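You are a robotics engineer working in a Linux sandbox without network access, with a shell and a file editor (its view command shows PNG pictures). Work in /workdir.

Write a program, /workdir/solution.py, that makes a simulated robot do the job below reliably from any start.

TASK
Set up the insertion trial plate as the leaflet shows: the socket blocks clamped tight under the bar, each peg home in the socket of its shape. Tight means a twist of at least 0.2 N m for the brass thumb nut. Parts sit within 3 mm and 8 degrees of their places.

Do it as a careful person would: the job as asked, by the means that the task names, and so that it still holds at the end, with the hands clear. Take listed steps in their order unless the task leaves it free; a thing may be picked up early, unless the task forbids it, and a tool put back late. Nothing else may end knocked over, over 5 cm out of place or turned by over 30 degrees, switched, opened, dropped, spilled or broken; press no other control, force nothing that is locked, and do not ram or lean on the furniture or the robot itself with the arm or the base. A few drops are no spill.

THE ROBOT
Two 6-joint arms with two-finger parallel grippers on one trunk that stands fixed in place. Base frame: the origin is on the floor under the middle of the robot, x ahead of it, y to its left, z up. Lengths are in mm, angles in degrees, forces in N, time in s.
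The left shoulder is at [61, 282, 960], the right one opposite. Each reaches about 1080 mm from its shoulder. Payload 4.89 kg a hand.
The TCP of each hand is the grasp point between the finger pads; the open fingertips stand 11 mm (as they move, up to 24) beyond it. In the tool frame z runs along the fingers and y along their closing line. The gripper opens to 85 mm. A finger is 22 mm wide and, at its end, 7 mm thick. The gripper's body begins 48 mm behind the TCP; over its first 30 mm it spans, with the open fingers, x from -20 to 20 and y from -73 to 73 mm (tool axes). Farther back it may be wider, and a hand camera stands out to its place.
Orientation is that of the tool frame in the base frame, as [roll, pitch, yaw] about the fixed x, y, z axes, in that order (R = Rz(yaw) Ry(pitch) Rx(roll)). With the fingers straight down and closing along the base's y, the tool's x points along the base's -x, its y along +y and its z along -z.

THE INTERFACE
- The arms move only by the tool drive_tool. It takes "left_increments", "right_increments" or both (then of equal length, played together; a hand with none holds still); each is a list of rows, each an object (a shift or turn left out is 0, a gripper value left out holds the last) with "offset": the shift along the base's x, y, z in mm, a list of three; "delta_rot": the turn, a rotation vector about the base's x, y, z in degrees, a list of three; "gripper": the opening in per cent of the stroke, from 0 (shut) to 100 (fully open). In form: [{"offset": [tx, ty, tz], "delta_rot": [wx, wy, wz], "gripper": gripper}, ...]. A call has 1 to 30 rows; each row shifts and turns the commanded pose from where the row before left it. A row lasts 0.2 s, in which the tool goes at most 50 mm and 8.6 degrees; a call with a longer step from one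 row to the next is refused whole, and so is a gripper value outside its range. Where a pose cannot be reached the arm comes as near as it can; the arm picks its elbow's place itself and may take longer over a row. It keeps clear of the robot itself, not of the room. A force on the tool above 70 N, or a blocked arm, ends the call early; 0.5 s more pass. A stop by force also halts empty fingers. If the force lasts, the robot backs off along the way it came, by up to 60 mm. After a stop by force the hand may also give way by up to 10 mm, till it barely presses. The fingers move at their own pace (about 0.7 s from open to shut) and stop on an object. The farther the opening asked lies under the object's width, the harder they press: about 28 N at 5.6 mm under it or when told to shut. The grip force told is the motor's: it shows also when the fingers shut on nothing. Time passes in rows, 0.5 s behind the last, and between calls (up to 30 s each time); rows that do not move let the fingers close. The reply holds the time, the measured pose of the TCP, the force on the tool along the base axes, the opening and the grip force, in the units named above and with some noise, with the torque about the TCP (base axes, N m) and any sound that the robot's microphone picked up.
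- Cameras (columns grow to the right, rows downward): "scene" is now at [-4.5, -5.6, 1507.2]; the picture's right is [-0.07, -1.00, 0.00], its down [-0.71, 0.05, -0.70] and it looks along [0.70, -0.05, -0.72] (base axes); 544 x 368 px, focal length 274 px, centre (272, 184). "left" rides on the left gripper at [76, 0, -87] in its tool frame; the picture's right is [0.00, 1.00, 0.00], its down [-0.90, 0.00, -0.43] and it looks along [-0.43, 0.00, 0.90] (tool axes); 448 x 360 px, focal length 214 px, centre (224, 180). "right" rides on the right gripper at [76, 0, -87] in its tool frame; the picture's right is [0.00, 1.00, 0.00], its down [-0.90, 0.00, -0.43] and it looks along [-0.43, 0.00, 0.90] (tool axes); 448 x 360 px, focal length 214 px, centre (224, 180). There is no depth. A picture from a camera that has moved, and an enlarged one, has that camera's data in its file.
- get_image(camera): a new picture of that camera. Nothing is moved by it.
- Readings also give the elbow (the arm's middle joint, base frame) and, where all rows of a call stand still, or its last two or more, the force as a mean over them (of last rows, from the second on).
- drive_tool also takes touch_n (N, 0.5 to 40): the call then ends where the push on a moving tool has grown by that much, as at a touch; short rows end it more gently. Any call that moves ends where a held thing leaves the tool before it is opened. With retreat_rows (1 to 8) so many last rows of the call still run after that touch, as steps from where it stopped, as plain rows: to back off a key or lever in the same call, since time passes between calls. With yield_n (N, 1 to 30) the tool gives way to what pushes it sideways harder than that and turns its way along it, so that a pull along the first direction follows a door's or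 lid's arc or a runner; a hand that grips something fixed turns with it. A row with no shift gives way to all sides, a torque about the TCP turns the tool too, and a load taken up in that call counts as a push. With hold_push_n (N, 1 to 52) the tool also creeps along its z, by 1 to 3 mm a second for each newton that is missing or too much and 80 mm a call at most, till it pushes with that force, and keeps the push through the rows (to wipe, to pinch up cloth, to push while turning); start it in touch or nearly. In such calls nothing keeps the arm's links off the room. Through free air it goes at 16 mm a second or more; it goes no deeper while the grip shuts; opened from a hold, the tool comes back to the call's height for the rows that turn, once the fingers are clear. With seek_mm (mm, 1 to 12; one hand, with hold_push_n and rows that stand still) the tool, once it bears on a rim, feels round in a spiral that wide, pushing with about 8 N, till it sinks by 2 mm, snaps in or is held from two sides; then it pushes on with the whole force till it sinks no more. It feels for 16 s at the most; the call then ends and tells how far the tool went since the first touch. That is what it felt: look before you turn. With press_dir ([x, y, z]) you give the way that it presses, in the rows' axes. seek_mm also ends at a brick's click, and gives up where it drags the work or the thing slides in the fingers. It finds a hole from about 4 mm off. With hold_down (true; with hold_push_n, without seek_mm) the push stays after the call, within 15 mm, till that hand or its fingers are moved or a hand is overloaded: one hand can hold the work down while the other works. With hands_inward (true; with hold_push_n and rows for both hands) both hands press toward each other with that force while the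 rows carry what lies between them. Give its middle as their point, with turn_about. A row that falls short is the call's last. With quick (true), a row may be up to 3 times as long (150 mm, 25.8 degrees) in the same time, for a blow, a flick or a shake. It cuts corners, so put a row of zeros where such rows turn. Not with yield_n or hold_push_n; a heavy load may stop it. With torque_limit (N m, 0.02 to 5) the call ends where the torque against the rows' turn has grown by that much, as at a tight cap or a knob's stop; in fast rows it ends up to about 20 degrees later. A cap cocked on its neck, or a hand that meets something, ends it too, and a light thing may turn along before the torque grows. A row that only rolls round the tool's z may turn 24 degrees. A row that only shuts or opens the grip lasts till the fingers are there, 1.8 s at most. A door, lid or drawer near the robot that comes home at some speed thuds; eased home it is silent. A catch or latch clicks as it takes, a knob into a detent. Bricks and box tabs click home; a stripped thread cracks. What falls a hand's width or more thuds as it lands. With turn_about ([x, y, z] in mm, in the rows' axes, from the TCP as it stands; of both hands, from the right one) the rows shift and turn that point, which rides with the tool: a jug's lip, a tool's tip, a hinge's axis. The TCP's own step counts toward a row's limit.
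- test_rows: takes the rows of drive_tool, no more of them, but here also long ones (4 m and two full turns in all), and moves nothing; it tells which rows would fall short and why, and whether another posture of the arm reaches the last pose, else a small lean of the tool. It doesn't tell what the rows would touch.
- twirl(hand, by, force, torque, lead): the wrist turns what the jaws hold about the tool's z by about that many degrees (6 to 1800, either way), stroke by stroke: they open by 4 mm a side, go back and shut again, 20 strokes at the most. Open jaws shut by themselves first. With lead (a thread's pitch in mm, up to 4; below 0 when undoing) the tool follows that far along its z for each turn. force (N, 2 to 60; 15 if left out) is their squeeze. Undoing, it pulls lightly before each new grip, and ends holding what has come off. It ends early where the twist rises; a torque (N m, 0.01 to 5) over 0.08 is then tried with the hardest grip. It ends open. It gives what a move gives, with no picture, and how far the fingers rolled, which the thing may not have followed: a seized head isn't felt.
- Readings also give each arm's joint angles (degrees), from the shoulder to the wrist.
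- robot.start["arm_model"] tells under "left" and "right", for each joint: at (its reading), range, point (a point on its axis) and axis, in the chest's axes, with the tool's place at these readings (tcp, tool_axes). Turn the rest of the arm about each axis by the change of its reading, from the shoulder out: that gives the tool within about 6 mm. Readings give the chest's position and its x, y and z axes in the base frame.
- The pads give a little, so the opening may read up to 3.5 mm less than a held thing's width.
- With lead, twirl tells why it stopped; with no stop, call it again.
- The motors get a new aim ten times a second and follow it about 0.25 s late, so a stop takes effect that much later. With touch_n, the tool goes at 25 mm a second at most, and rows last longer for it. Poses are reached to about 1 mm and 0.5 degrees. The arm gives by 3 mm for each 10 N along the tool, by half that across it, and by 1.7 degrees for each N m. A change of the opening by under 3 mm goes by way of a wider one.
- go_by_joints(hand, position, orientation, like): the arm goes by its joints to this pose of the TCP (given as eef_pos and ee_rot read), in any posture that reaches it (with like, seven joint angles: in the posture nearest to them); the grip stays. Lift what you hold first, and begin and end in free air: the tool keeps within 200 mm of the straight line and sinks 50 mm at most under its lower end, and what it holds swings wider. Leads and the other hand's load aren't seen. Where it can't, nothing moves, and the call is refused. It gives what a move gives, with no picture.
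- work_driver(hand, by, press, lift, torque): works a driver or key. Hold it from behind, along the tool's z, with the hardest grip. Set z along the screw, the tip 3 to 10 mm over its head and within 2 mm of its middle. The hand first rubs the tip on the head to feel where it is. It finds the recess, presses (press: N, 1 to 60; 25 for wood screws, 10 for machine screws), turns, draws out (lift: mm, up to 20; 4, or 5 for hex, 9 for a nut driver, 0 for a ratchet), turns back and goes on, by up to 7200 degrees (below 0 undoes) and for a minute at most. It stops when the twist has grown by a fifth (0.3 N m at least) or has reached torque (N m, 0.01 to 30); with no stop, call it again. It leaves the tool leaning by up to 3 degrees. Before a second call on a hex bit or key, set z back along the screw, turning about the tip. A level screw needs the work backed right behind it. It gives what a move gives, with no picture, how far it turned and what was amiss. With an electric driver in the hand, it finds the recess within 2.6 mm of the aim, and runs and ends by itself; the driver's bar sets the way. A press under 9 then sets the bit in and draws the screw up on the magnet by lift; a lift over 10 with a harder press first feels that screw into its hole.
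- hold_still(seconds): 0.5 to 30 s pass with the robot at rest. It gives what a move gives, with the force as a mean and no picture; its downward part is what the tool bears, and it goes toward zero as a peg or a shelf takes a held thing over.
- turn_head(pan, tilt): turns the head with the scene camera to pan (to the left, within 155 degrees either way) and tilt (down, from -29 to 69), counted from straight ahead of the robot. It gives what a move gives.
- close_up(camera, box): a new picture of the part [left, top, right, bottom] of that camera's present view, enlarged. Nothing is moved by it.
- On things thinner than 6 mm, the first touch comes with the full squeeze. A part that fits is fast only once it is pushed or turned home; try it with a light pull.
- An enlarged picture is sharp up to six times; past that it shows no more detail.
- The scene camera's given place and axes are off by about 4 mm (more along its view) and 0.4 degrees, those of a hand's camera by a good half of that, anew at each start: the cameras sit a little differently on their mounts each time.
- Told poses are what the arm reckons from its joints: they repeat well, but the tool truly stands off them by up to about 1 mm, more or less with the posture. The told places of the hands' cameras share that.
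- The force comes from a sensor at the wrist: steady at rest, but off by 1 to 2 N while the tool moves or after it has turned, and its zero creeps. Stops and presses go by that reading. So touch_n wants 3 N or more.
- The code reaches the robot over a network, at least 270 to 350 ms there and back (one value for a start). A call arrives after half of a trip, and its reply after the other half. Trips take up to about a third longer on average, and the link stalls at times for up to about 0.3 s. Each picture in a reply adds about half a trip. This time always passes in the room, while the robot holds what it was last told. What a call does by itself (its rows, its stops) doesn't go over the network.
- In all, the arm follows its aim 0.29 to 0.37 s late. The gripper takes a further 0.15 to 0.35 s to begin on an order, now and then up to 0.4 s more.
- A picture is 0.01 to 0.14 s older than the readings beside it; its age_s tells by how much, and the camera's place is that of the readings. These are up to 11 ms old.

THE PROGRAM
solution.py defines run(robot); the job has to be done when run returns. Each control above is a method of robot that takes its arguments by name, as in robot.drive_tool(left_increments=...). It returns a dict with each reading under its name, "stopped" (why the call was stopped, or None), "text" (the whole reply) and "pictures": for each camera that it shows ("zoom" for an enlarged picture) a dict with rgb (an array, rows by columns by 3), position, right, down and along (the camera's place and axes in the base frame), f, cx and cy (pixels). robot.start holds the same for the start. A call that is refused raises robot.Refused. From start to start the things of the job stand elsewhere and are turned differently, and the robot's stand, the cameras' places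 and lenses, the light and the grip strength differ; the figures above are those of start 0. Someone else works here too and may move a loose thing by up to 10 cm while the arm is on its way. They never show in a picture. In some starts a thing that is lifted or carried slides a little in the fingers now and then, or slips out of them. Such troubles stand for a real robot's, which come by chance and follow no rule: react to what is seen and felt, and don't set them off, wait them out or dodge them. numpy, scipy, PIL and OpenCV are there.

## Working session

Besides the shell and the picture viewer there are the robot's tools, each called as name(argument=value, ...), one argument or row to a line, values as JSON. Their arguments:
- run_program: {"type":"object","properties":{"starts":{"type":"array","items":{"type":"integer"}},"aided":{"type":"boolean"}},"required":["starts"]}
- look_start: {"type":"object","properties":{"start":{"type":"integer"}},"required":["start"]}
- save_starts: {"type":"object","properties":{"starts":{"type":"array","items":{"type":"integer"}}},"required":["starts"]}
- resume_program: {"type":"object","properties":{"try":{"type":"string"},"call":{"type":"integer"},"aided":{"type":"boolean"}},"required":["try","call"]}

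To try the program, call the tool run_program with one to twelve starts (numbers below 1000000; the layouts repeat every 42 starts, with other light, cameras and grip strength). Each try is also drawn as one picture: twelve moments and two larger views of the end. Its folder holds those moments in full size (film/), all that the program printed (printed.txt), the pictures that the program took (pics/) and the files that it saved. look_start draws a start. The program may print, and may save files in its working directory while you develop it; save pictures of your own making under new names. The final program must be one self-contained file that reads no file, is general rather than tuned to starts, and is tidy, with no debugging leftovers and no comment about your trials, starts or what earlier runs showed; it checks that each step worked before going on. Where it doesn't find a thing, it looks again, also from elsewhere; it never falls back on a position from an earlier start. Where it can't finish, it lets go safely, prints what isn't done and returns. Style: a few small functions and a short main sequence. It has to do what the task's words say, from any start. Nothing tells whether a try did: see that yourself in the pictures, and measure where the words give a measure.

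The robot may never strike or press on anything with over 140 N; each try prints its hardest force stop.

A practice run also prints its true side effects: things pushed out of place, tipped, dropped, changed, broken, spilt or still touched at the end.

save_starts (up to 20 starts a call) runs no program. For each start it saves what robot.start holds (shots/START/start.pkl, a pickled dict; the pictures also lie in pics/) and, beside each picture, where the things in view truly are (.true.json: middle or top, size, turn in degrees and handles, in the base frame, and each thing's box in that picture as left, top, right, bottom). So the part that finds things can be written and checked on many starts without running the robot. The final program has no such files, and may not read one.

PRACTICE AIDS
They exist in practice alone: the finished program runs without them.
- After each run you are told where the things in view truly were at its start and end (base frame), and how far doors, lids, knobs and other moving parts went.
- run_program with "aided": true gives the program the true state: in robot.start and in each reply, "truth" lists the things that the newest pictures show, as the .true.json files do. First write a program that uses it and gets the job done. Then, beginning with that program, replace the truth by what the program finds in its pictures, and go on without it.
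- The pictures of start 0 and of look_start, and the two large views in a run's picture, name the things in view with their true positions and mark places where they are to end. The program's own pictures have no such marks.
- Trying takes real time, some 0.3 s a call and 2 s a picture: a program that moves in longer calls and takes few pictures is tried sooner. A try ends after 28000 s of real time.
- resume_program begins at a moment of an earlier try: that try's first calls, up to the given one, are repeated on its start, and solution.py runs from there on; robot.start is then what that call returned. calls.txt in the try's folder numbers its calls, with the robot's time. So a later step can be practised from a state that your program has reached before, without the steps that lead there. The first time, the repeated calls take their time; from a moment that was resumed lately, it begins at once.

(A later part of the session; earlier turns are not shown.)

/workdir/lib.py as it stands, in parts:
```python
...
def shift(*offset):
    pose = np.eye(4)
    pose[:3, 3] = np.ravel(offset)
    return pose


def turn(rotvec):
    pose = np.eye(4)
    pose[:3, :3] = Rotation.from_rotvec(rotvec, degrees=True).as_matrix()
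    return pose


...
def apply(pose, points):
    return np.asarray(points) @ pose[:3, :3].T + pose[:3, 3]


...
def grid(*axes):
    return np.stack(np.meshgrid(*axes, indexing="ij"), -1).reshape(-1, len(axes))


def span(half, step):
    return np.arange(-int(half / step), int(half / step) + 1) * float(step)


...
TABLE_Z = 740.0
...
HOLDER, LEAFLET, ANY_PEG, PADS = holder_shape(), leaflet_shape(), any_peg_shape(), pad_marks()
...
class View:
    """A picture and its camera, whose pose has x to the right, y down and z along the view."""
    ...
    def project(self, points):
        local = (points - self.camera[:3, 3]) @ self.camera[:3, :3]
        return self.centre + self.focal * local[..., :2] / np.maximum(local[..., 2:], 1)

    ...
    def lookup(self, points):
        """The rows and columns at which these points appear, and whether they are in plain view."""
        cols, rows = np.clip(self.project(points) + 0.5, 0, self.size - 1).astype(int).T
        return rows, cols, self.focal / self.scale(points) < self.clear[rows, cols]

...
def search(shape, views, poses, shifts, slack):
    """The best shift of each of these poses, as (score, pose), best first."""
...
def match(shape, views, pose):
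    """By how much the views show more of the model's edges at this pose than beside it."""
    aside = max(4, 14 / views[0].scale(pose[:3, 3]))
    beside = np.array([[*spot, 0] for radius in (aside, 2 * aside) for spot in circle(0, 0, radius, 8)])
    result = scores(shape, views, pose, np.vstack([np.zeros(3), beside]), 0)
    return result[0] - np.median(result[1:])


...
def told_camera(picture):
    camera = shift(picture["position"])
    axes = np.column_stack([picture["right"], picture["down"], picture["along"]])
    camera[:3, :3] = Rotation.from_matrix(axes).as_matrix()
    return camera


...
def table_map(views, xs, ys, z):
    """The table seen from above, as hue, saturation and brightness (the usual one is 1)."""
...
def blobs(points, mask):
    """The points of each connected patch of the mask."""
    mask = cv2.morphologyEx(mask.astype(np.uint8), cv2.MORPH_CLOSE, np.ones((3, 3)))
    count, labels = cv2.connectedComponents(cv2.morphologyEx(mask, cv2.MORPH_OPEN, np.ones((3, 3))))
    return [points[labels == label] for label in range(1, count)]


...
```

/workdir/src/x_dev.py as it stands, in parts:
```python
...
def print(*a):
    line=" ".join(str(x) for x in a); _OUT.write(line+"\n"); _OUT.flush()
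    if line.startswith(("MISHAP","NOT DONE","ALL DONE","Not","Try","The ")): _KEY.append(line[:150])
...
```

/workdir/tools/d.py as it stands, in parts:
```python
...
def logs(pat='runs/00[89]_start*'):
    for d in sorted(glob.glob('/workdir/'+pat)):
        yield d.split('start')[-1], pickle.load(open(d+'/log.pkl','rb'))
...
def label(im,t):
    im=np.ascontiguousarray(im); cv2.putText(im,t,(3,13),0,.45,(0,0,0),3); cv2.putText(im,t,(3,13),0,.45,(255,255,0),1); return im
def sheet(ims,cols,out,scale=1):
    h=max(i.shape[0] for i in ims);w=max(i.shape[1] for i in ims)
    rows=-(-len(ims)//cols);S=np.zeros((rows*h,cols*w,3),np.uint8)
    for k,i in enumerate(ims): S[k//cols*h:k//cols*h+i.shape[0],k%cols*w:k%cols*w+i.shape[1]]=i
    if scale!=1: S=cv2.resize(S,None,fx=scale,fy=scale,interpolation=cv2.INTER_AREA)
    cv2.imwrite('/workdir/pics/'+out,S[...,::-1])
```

View /workdir/pics/a.png

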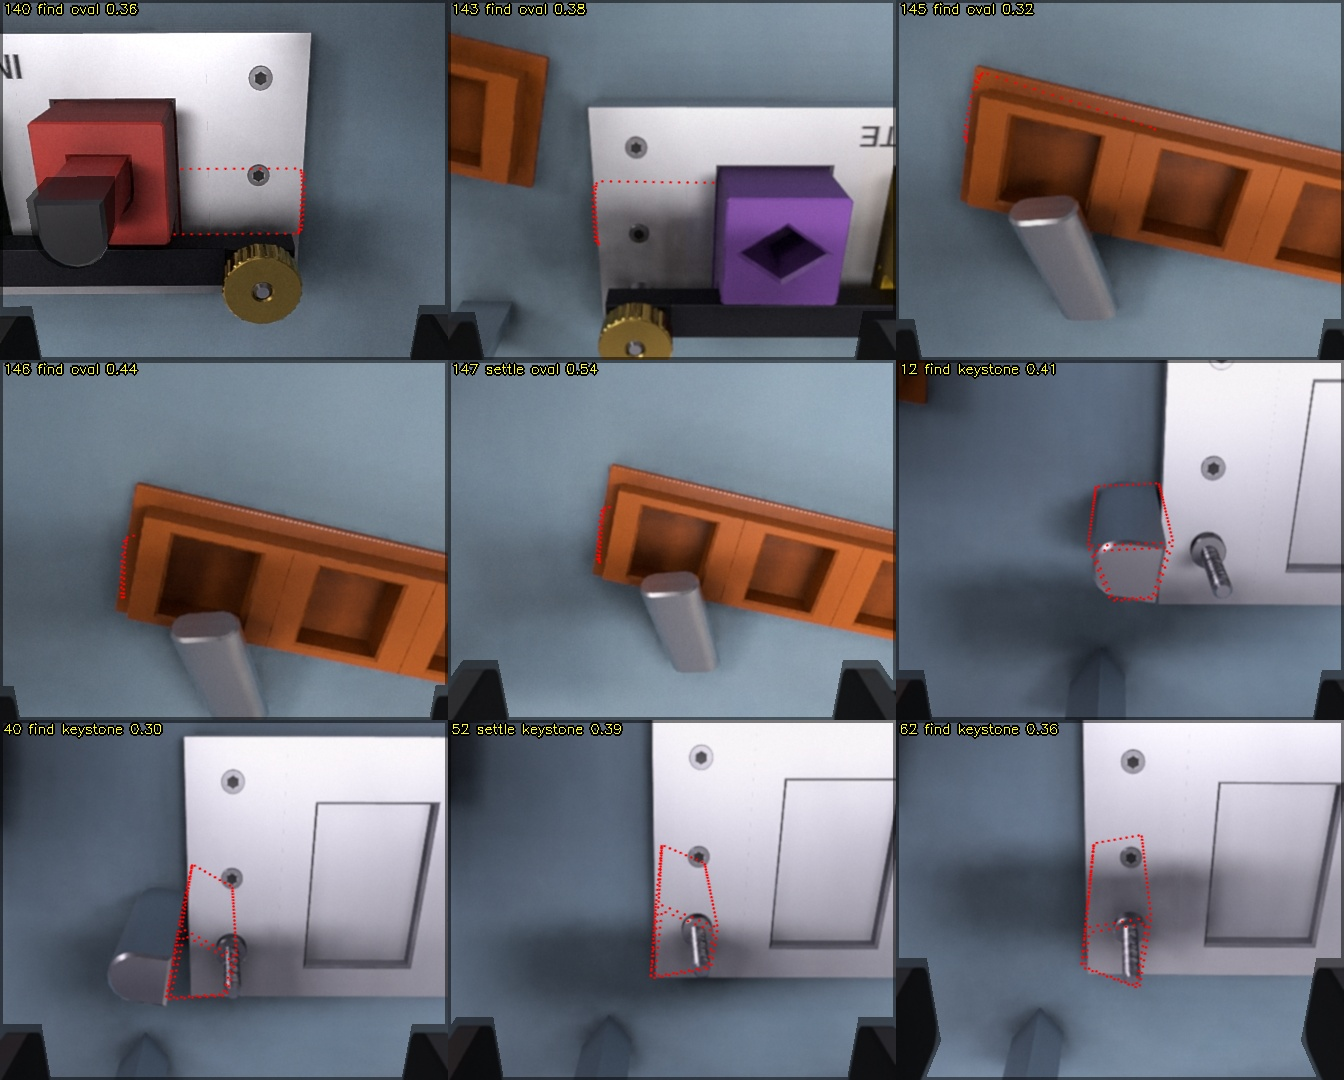

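```bash
cd /workdir && grep -A1 -B2 "twirl" runs/020_start48/dev.txt | grep -v "^--\|settle" | cut -c1-130 | head -44
python - <<'E'
import re,glob
for f in sorted(glob.glob('runs/0[12]*/dev.txt')):
    L=open(f).read().split('\n')
    for a,b in zip(L,L[1:]):
        m,n=re.match(r'\s+\[\d+\] fit (\w+) ([\d.-]+)',a),re.match(r'\s+\[\d+\] fit (\w+) ([\d.-]+)',b)
        if m and n and m[1]==n[1] and float(n[2])>float(m[2])+0.035: print(f[5:16],m[1],m[2],n[2],b[b.index(' d '):])
E
```

```text
  #173 t449 drive_tool {'touch_n': 7} [863.8 195.4 806. ] F [0.7 0.2 0. ] o 35.2
  nut lean 0
  #174 t502 twirl {'hand': 'left', 'by': 720.0, 'torque': 0.1, 'lead': 1.0} [864.5 195.9 804.4] F [ 0.1  0.2 -0.5] o 38.0
      ['fingers rolled: 720.0', 'strokes: 6']
  #175 t557 twirl {'hand': 'left', 'by': 720.0, 'torque': 0.1, 'lead': 1.0} [864.3 195.8 803.1] F [ 0.2  0.4 -0.8] o 38.0
      ['fingers rolled: 720.0', 'strokes: 6']
  #176 t590 twirl {'hand': 'left', 'by': 504.4603378155307, 'torque': 0.1, 'lead': 1.0} [864.5 195.8 801.6] F [-0.5  2.2  0.2] o 3
      ['fingers rolled: 504.0', 'strokes: 4']
  #182 t608 drive_tool {'touch_n': 7} [863.8 -96.4 806. ] F [ 0.1 -0.2  0.6] o 35.2
  nut lean 0
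  #183 t662 twirl {'hand': 'right', 'by': 720.0, 'torque': 0.1, 'lead': 1.0} [865.  -96.1 805.1] F [-0.8  0.3  0.2] o 37.6
      ['fingers rolled: 720.0', 'strokes: 6']
  #184 t716 twirl {'hand': 'right', 'by': 720.0, 'torque': 0.1, 'lead': 1.0} [864.  -95.7 802.9] F [-0.5  0.4 -0.3] o 37.6
      ['fingers rolled: 720.0', 'strokes: 6']
  #185 t749 twirl {'hand': 'right', 'by': 500.81613943647426, 'torque': 0.1, 'lead': 1.0} [864.3 -96.1 800.9] F [-2.1 -0.4 -0.6] o
      ['fingers rolled: 500.0', 'strokes: 4']
  #191 t764 drive_tool {'touch_n': 7} [864.3 -96.7 800.2] F [0.4 0.  0.1] o 34.8
  nut lean 0
  #192 t791 twirl {'hand': 'right', 'by': 240.0, 'torque': 0.1, 'lead': 1.0} [864.4 -96.2 800.2] F [ 0.7  0.3 -0.2] o 37.6 STOP: t
      ['fingers rolled: 185.0', 'strokes: 4', 'stopped: the twist at the wrist rose to the torque asked for']
  #199 t812 drive_tool {'touch_n': 7} [863.8 195.2 802.2] F [-0.2  0.5  0.7] o 34.8
  nut lean 0
  #200 t831 twirl {'hand': 'left', 'by': 240.0, 'torque': 0.28, 'lead': 1.0} [864.2 195.8 801.9] F [-0.3  1.7  0. ] o 37.6
      ['fingers rolled: 240.0', 'strokes: 3']
  #201 t858 twirl {'hand': 'left', 'by': 240.0, 'torque': 0.28, 'lead': 1.0} [864.7 195.6 801.6] F [-0.1  1.2 -0.6] o 37.6 STOP: t
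      ['fingers rolled: 101.0', 'strokes: 4', 'stopped: the twist at the wrist rose to the torque asked for']
  #202 t872 twirl {'hand': 'left', 'by': 240.0, 'torque': 0.28, 'lead': 1.0} [864.7 195.5 801.5] F [ 0.   1.3 -0.3] o 37.6 STOP: t
      ['fingers rolled: 13.0', 'strokes: 2', 'stopped: the twist at the wrist rose to the torque asked for']
  #209 t892 drive_tool {'touch_n': 7} [863.9 -95.8 798.8] F [ 0.2  0.8 -0.4] o 34.8
  nut lean 0
  #210 t909 twirl {'hand': 'right', 'by': 240.0, 'torque': 0.28, 'lead': 1.0} [864.3 -96.2 798.7] F [-1.1  0.2 -0.9] o 37.6 STOP: 
      ['fingers rolled: 41.0', 'strokes: 2', 'stopped: the twist at the wrist rose to the torque asked for']
  #211 t922 twirl {'hand': 'right', 'by': 240.0, 'torque': 0.28, 'lead': 1.0} [864.4 -96.3 798.8] F [-1.3  0.7 -0.3] o 37.2 STOP: 
      ['fingers rolled: 0.0', 'strokes: 2', 'stopped: the twist at the wrist rose to the torque asked for']
  #218 t943 drive_tool {'touch_n': 7} [863.5 196.1 800.5] F [ 0.  -0.1 -0.4] o 34.8
  nut lean 0
  #219 t956 twirl {'hand': 'left', 'by': 240.0, 'torque': 0.28, 'lead': 1.0} [863.7 196.  800.6] F [ 0.   0.7 -0.3] o 37.2 STOP: t
      ['fingers rolled: 8.0', 'strokes: 2', 'stopped: the twist at the wrist rose to the torque asked for']
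019_start84 diamond 0.12 0.19  d [ 7.24 -0.03 -8.72] [  0.02 -13.08   0.01]
019_start84 diamond 0.14 0.34  d [  3.79  -0.03 -10.18] [  0.05 -11.16   0.01]
019_start84 diamond 0.10 0.15  d [-2.66  0.3  -1.49] [-0.18 -2.33 -0.03]
019_start84 keystone 0.00 0.06  d [-9.38 -2.21 -1.22] [-2.47 10.92 -0.01]
019_start86 diamond 0.22 0.27  d [-3.44  7.59 -6.5 ] [ 6.72  3.09 -0.01]
019_start86 diamond 0.38 0.45  d [-1.39  2.97 -8.13] [2.12 0.96 0.01]
019_start87 arch 0.39 0.45  d [ 1.25 -0.02 12.38] [  0.06 -14.09  -0.03]
019_start88 oval 0.53 0.62  d [ 6.02 -0.06 -4.74] [-0.03 -9.07 -0.  ]
019_start89 green 0.24 0.43  d [-1.91 -3.17 -6.07] [-2.64  1.52  0.14]
019_start89 green 0.25 0.35  d [-0.42 -0.76 -1.17] [-1.85  1.08  0.  ]
019_start90 oval 0.47 0.57  d [ 3.15  0.38 -3.64] [ 0.26 -5.09  0.  ]
019_start90 diamond 0.02 0.10  d [-0.57 -0.62 -3.03] [ 1.69 -1.03  0.01]
019_start90 diamond 0.00 0.08  d [-0.31 -0.05 -3.04] [ 1.55 -1.01  0.  ]
019_start91 oval 0.55 0.65  d [-9.63  5.4  -1.23] [ 5.22  9.11 -0.02]
020_start46 nut 0.52 0.56  d [-0.38  0.05  1.39] [-0.05  1.36  0.  ]
```

```bash
cd /workdir && cat > tools/t_tab.py <<'E'
from d import *
ims=[]
for s,L in logs('runs/020_start*'):
    P=[e for e in L if e[2]['camera']=='scene'][:4]
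    views=[View(p,told_camera(p)) for e in P for p in e[3].values()]
    xs,ys=np.arange(400,1400,3),np.arange(-900,900,3)
    pts=grid(xs,ys,[740.]); rgb=np.zeros((len(pts),3),np.uint8)
    for v in views:
        r,c,seen=v.lookup(pts); rgb[seen]=v.rgb[r[seen],c[seen]]
    im=rgb.reshape(len(xs),len(ys),3)[::-1,::-1].copy()
    for x in (600,700): im[len(xs)-1-(x-400)//3,::4]=(255,0,0)
    ims.append(label(im,s))
sheet(ims,2,'a.png')
E
cd tools && OMP_NUM_THREADS=1 python t_tab.py
```

```text
(no output)
```

View /workdir/pics/a.png

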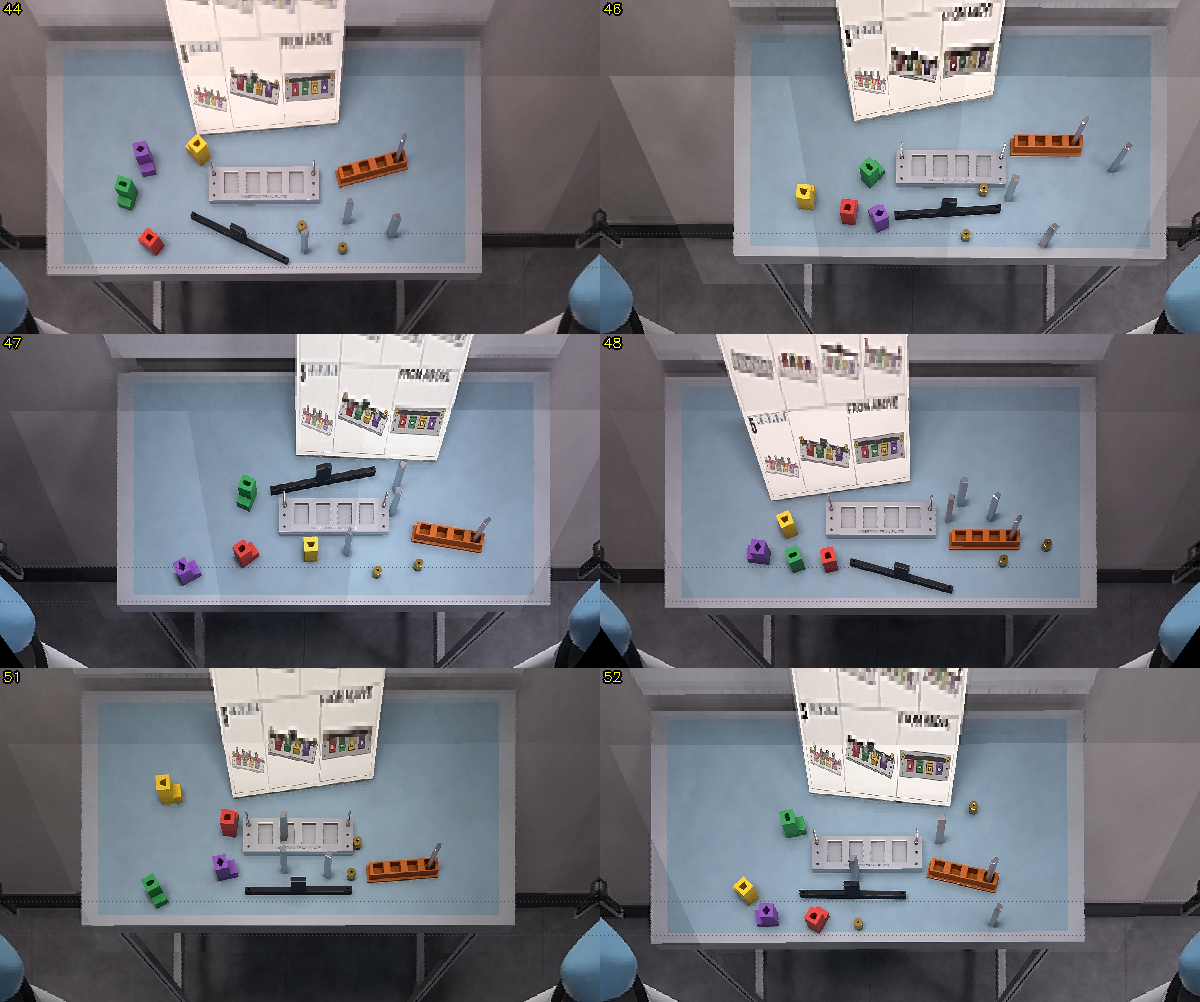

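```bash
cd /workdir && python - <<'E'
import re,glob,numpy as np
for f in sorted(glob.glob('runs/020*/dev.txt')):
    L=open(f).read().split('\n'); out=[]
    for i,l in enumerate(L):
        if l.startswith('  inserted'):
            j=max(k for k in range(i) if ' lean [' in L[k])
            pos=lambda s:np.array(re.search(r'\} \[([^\]]*)\]',s)[1].split(),float)
            pick=pos(L[j-1]); end=pos([x for x in L[:i] if '#' in x][-1])
            st=[x for x in L[:j] if 'settle' in x][-1]; z0=float(re.search(r'\d \[([^\]]*)\]',st)[1].split()[2])
            name=l.split()[1]; v=re.findall(r'\[([^\]]*)\]',l)
            out.append('%s %.1f/%.1f'%(name[:4],end[2]-pick[2]+z0,float(v[0].split()[2])))
    print(f[9:16],' '.join(out))
E
sed -n 132,146p runs/020_start46/dev.txt | cut -c1-170
```

```text
start44 red 746.0/0.7 gree 746.3/1.4 yell 745.9/1.1 purp 746.2/1.4 bar 759.8/3.0 bar 759.9/3.1 bar 760.4/3.8 bar 759.8/3.2
start46 red 747.4/1.6 gree 746.0/-0.1 yell 747.2/0.9 purp 746.9/1.7 bar 760.2/-0.3 left 778.2/0.1 righ 777.0/-0.8
start47 
start48 red 746.3/1.2 gree 746.0/1.0 yell 746.3/1.1 purp 748.5/3.4 purp 746.1/1.0 bar 760.0/1.5 left 778.1/0.1 righ 777.7/0.2 arch 754.0/-0.3 oval 753.9/-0.4 keys 753.9/-0.9 diam 754.0/-0.4
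start51 
start52 red 745.9/1.1 gree 745.9/1.1 yell 746.1/-0.0 purp 745.9/1.1 bar 759.8/2.8 left 777.9/1.3 righ 777.4/-0.5 arch 753.8/0.7
yellow block right lean [ 0.3 -0.1  0. ] to [ 879.66 -182.25  746.13] True
  #102 t240 drive_tool {} [ 879.5 -182.3  866.3] F [ 0.6  0.3 -1.1] o 40.0
   [51] fit yellow 0.52 [ 878.25 -182.18  831.86] [ -0.57   0.3  -90.46] d [-0.75 -0.01  0.15] [-0.09  0.51 -0.02]
   [52] fit yellow 0.52 [ 878.23 -182.16  831.88] [ -0.58   0.3  -90.45] d [-0.77 -0.    0.17] [-0.09  0.52 -0.01]
  #104 t245 drive_tool {'touch_n': 7} [ 880.2 -182.   794.8] F [-0.9  0.2 -0.6] o 40.0
   [53] fit yellow 0.46 [ 879.43 -182.23  760.23] [ -0.37  -0.06 -89.94] d [ 0.07 -0.03 -0.19] [-0.09  0.07 -0.  ]
   [54] fit yellow 0.45 [ 879.42 -182.24  760.24] [ -0.45   0.06 -89.95] d [ 0.05 -0.04 -0.18] [-0.07  0.2  -0.02]
   [55] fit plate 0.52 [ 887.   -150.33  752.39] [-0.06 -0.09 -0.18] d [ 0.25 -0.07  0.28] [-0.01 -0.   -0.  ]
  #106 t248 drive_tool {'touch_n': 8} [ 881.2 -182.2  785.2] F [ 0.5 -0.3 -1.7] o 40.0 STOP: stopped in row 6 (right hand): the force on the tool changed by as much as wa
  #107 t251 drive_tool {'hold_push_n': 10, 'press_dir': [0, 0, -1]} [ 880.4 -181.9  782. ] F [-4.4 -1.5  7. ] o 40.0
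  inserted yellow block [0.21 0.44 0.9 ] [-4.4 -1.5  7. ]
  #108 t253 drive_tool {} [ 880.3 -181.9  782. ] F [ 0.6 -0.1 -0.4] o 50.5
  #109 t255 drive_tool {} [ 881.3 -181.9  848.4] F [ 0.3 -0.2 -1.4] o 50.5
  #110 t257 drive_tool {} [ 881.3 -181.9  848.3] F [ 0.2 -0.2 -1. ] o 85.2
   [56] settle yellow 0.51 [ 879.8  -182.19  746.14] [  0.06  -0.14 -89.84] d [0.14 0.06 0.01] [-0.01 -0.04  0.33]
```

```bash
cd /workdir && cp -r src /tmp/src_v2 && cat > tools/t_hold.py <<'E'
from d import *
L=dict(logs('runs/020_start52'))['52']
import re
txt=open('/workdir/runs/020_start52/dev.txt').read()
print([l for l in txt.split('\n') if 'holder' in l][:2])
ims=[]
for n in (144,146):
    e=[e for e in L if e[1]==n][-1]; p=e[3]['zoom']; v=View(p,told_camera(p))
    m=re.search(r'find holder [\d.]+ \[([^\]]*)\] \[([^\]]*)\]',txt); pose=shift(np.array(m[1].split(),float))@turn(np.array(m[2].split(),float))
    pose=search(HOLDER,[v],[pose],grid(span(8,.5),span(8,.5),span(6,1)),0.3)[0][1]
    pts=apply(pose,grid(np.arange(-110,110,.2),np.arange(-30,30,.2),[18.])); uv=v.project(pts).reshape(1100,300,2).astype(np.float32)
    im=cv2.remap(v.rgb,uv[...,0],uv[...,1],cv2.INTER_CUBIC).clip(0,255).astype(np.uint8).transpose(1,0,2).copy()
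    for x in range(-100,101,10): im[148:153,(x+110)*5]=255
    for y in range(-20,21,5): im[(y+30)*5,::10]=255
    ims.append(im)
sheet(ims,1,'a.png')
E
cat > tools/t_mat.py <<'E'
from d import *
def head(L):
    if isinstance(L[0],dict): return None
    P=[e for e in L if e[2]['camera']=='scene'][1:4]
    return [View(p,told_camera(p)) for e in P for p in e[3].values()]
for s,L in logs('runs/0[12][09]_start*'):
    views=head(L)
    points,hsv=table_map(views,np.arange(500,1200,4),np.arange(-760,760,4),TABLE_Z)
    chroma=hsv[...,1]*np.exp(1j*np.radians(hsv[...,0])); usual=np.median(chroma.real)+1j*np.median(chroma.imag)
    b=max(blobs(points,(abs(chroma-usual)<0.4*abs(usual))&(hsv[...,2]>0.6)),key=len)
    print(s,round(abs(usual),2),b.min(0)[:2],b.max(0)[:2],np.percentile(b[:,0],1))
E
cd tools && OMP_NUM_THREADS=1 python t_hold.py; OMP_NUM_THREADS=1 python t_mat.py
```

```text
['   [7] find holder 0.46 [ 771.44 -186.61  740.  ] [ 0.01  0.02 76.59] ', 'peg holder [ 771.44 -186.61  749.  ]']
numpy/lib/_nanfunctions_impl.py:1216: RuntimeWarning: All-NaN slice encountered
  return fnb._ureduce(a, func=_nanmedian, keepdims=keepdims,
Traceback (most recent call last):
  File "/workdir/tools/t_mat.py", line 10, in <module>
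    b=max(blobs(points,(abs(chroma-usual)<0.4*abs(usual))&(hsv[...,2]>0.6)),key=len)
ValueError: max() iterable argument is empty
```

View /workdir/pics/a.png

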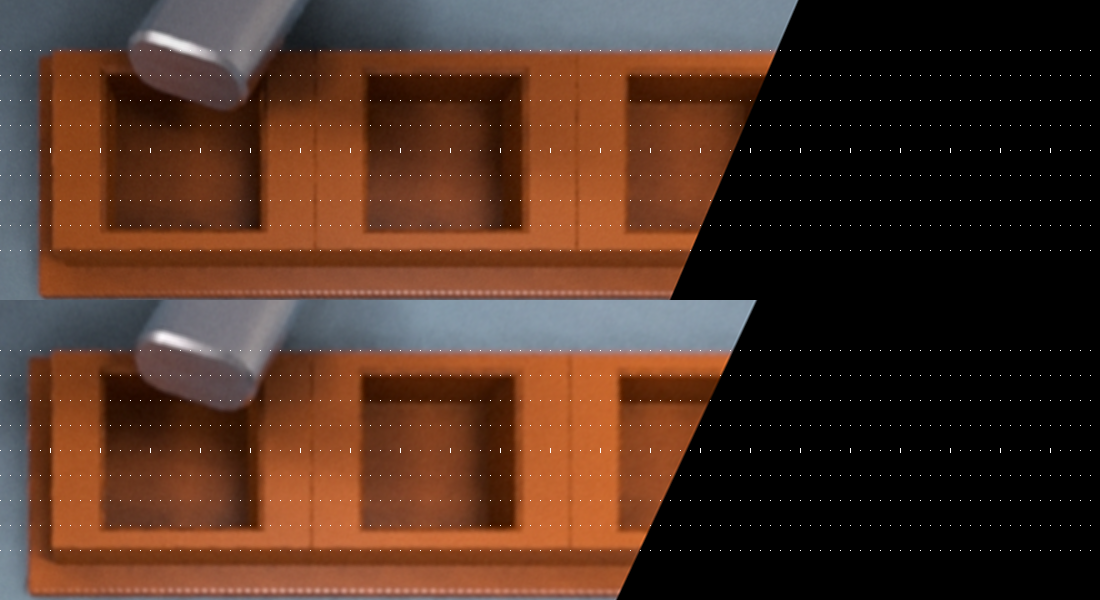

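```bash
cd /workdir/tools && sed -i "s#for s,L in logs('runs/0\[12\]\[09\]_start\*'):#for s,L in [*logs('runs/019_*'),*logs('runs/020_*'),*logs('runs/009_*')]:#; s#if isinstance(L\[0\],dict): return None#if isinstance(L[0],dict): return [View(e['pic'],told_camera(e['pic'])) for e in L if e['tag']=='survey']#" t_mat.py && OMP_NUM_THREADS=1 python t_mat.py 2>&1 | tail -28
```

```text
84 0.21 [ 500. -760.] [1196.  756.] 504.0
85 0.2 [ 612. -760.] [1196.  756.] 616.0
86 0.26 [ 500. -760.] [1196.  756.] 504.0
87 0.22 [ 616. -760.] [1196.  756.] 624.0
88 0.16 [ 500. -760.] [1196.  756.] 504.0
89 0.22 [ 500. -760.] [1196.  756.] 504.0
90 0.21 [ 500. -760.] [1196.  756.] 504.0
91 0.24 [ 608. -760.] [1196.  756.] 612.0
44 0.15 [ 500. -760.] [1196.  756.] 504.0
46 0.17 [ 500. -760.] [1196.  756.] 504.0
47 0.21 [ 500. -760.] [1196.  756.] 504.0
48 0.18 [ 500. -760.] [1196.  756.] 504.0
51 0.16 [ 660. -760.] [1196.  756.] 664.0
52 0.19 [ 500. -760.] [1196.  756.] 504.0
43 0.32 [ 608. -760.] [1196.  756.] 620.0
44 0.16 [ 500. -760.] [1196.  756.] 504.0
45 0.23 [ 500. -760.] [1196.  756.] 504.0
46 0.19 [ 500. -760.] [1196.  756.] 504.0
47 0.23 [ 500. -760.] [1196.  756.] 504.0
48 0.19 [ 500. -760.] [1196.  756.] 504.0
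49 0.22 [ 612. -760.] [1196.  756.] 616.0
50 0.18 [ 500. -760.] [1196.  756.] 504.0
51 0.18 [ 660. -760.] [1196.  756.] 664.0
52 0.21 [ 500. -760.] [1196.  756.] 504.0
53 0.13 [ 500. -760.] [1196.  756.] 504.0
54 0.32 [ 500. -760.] [1196.  756.] 504.0
```

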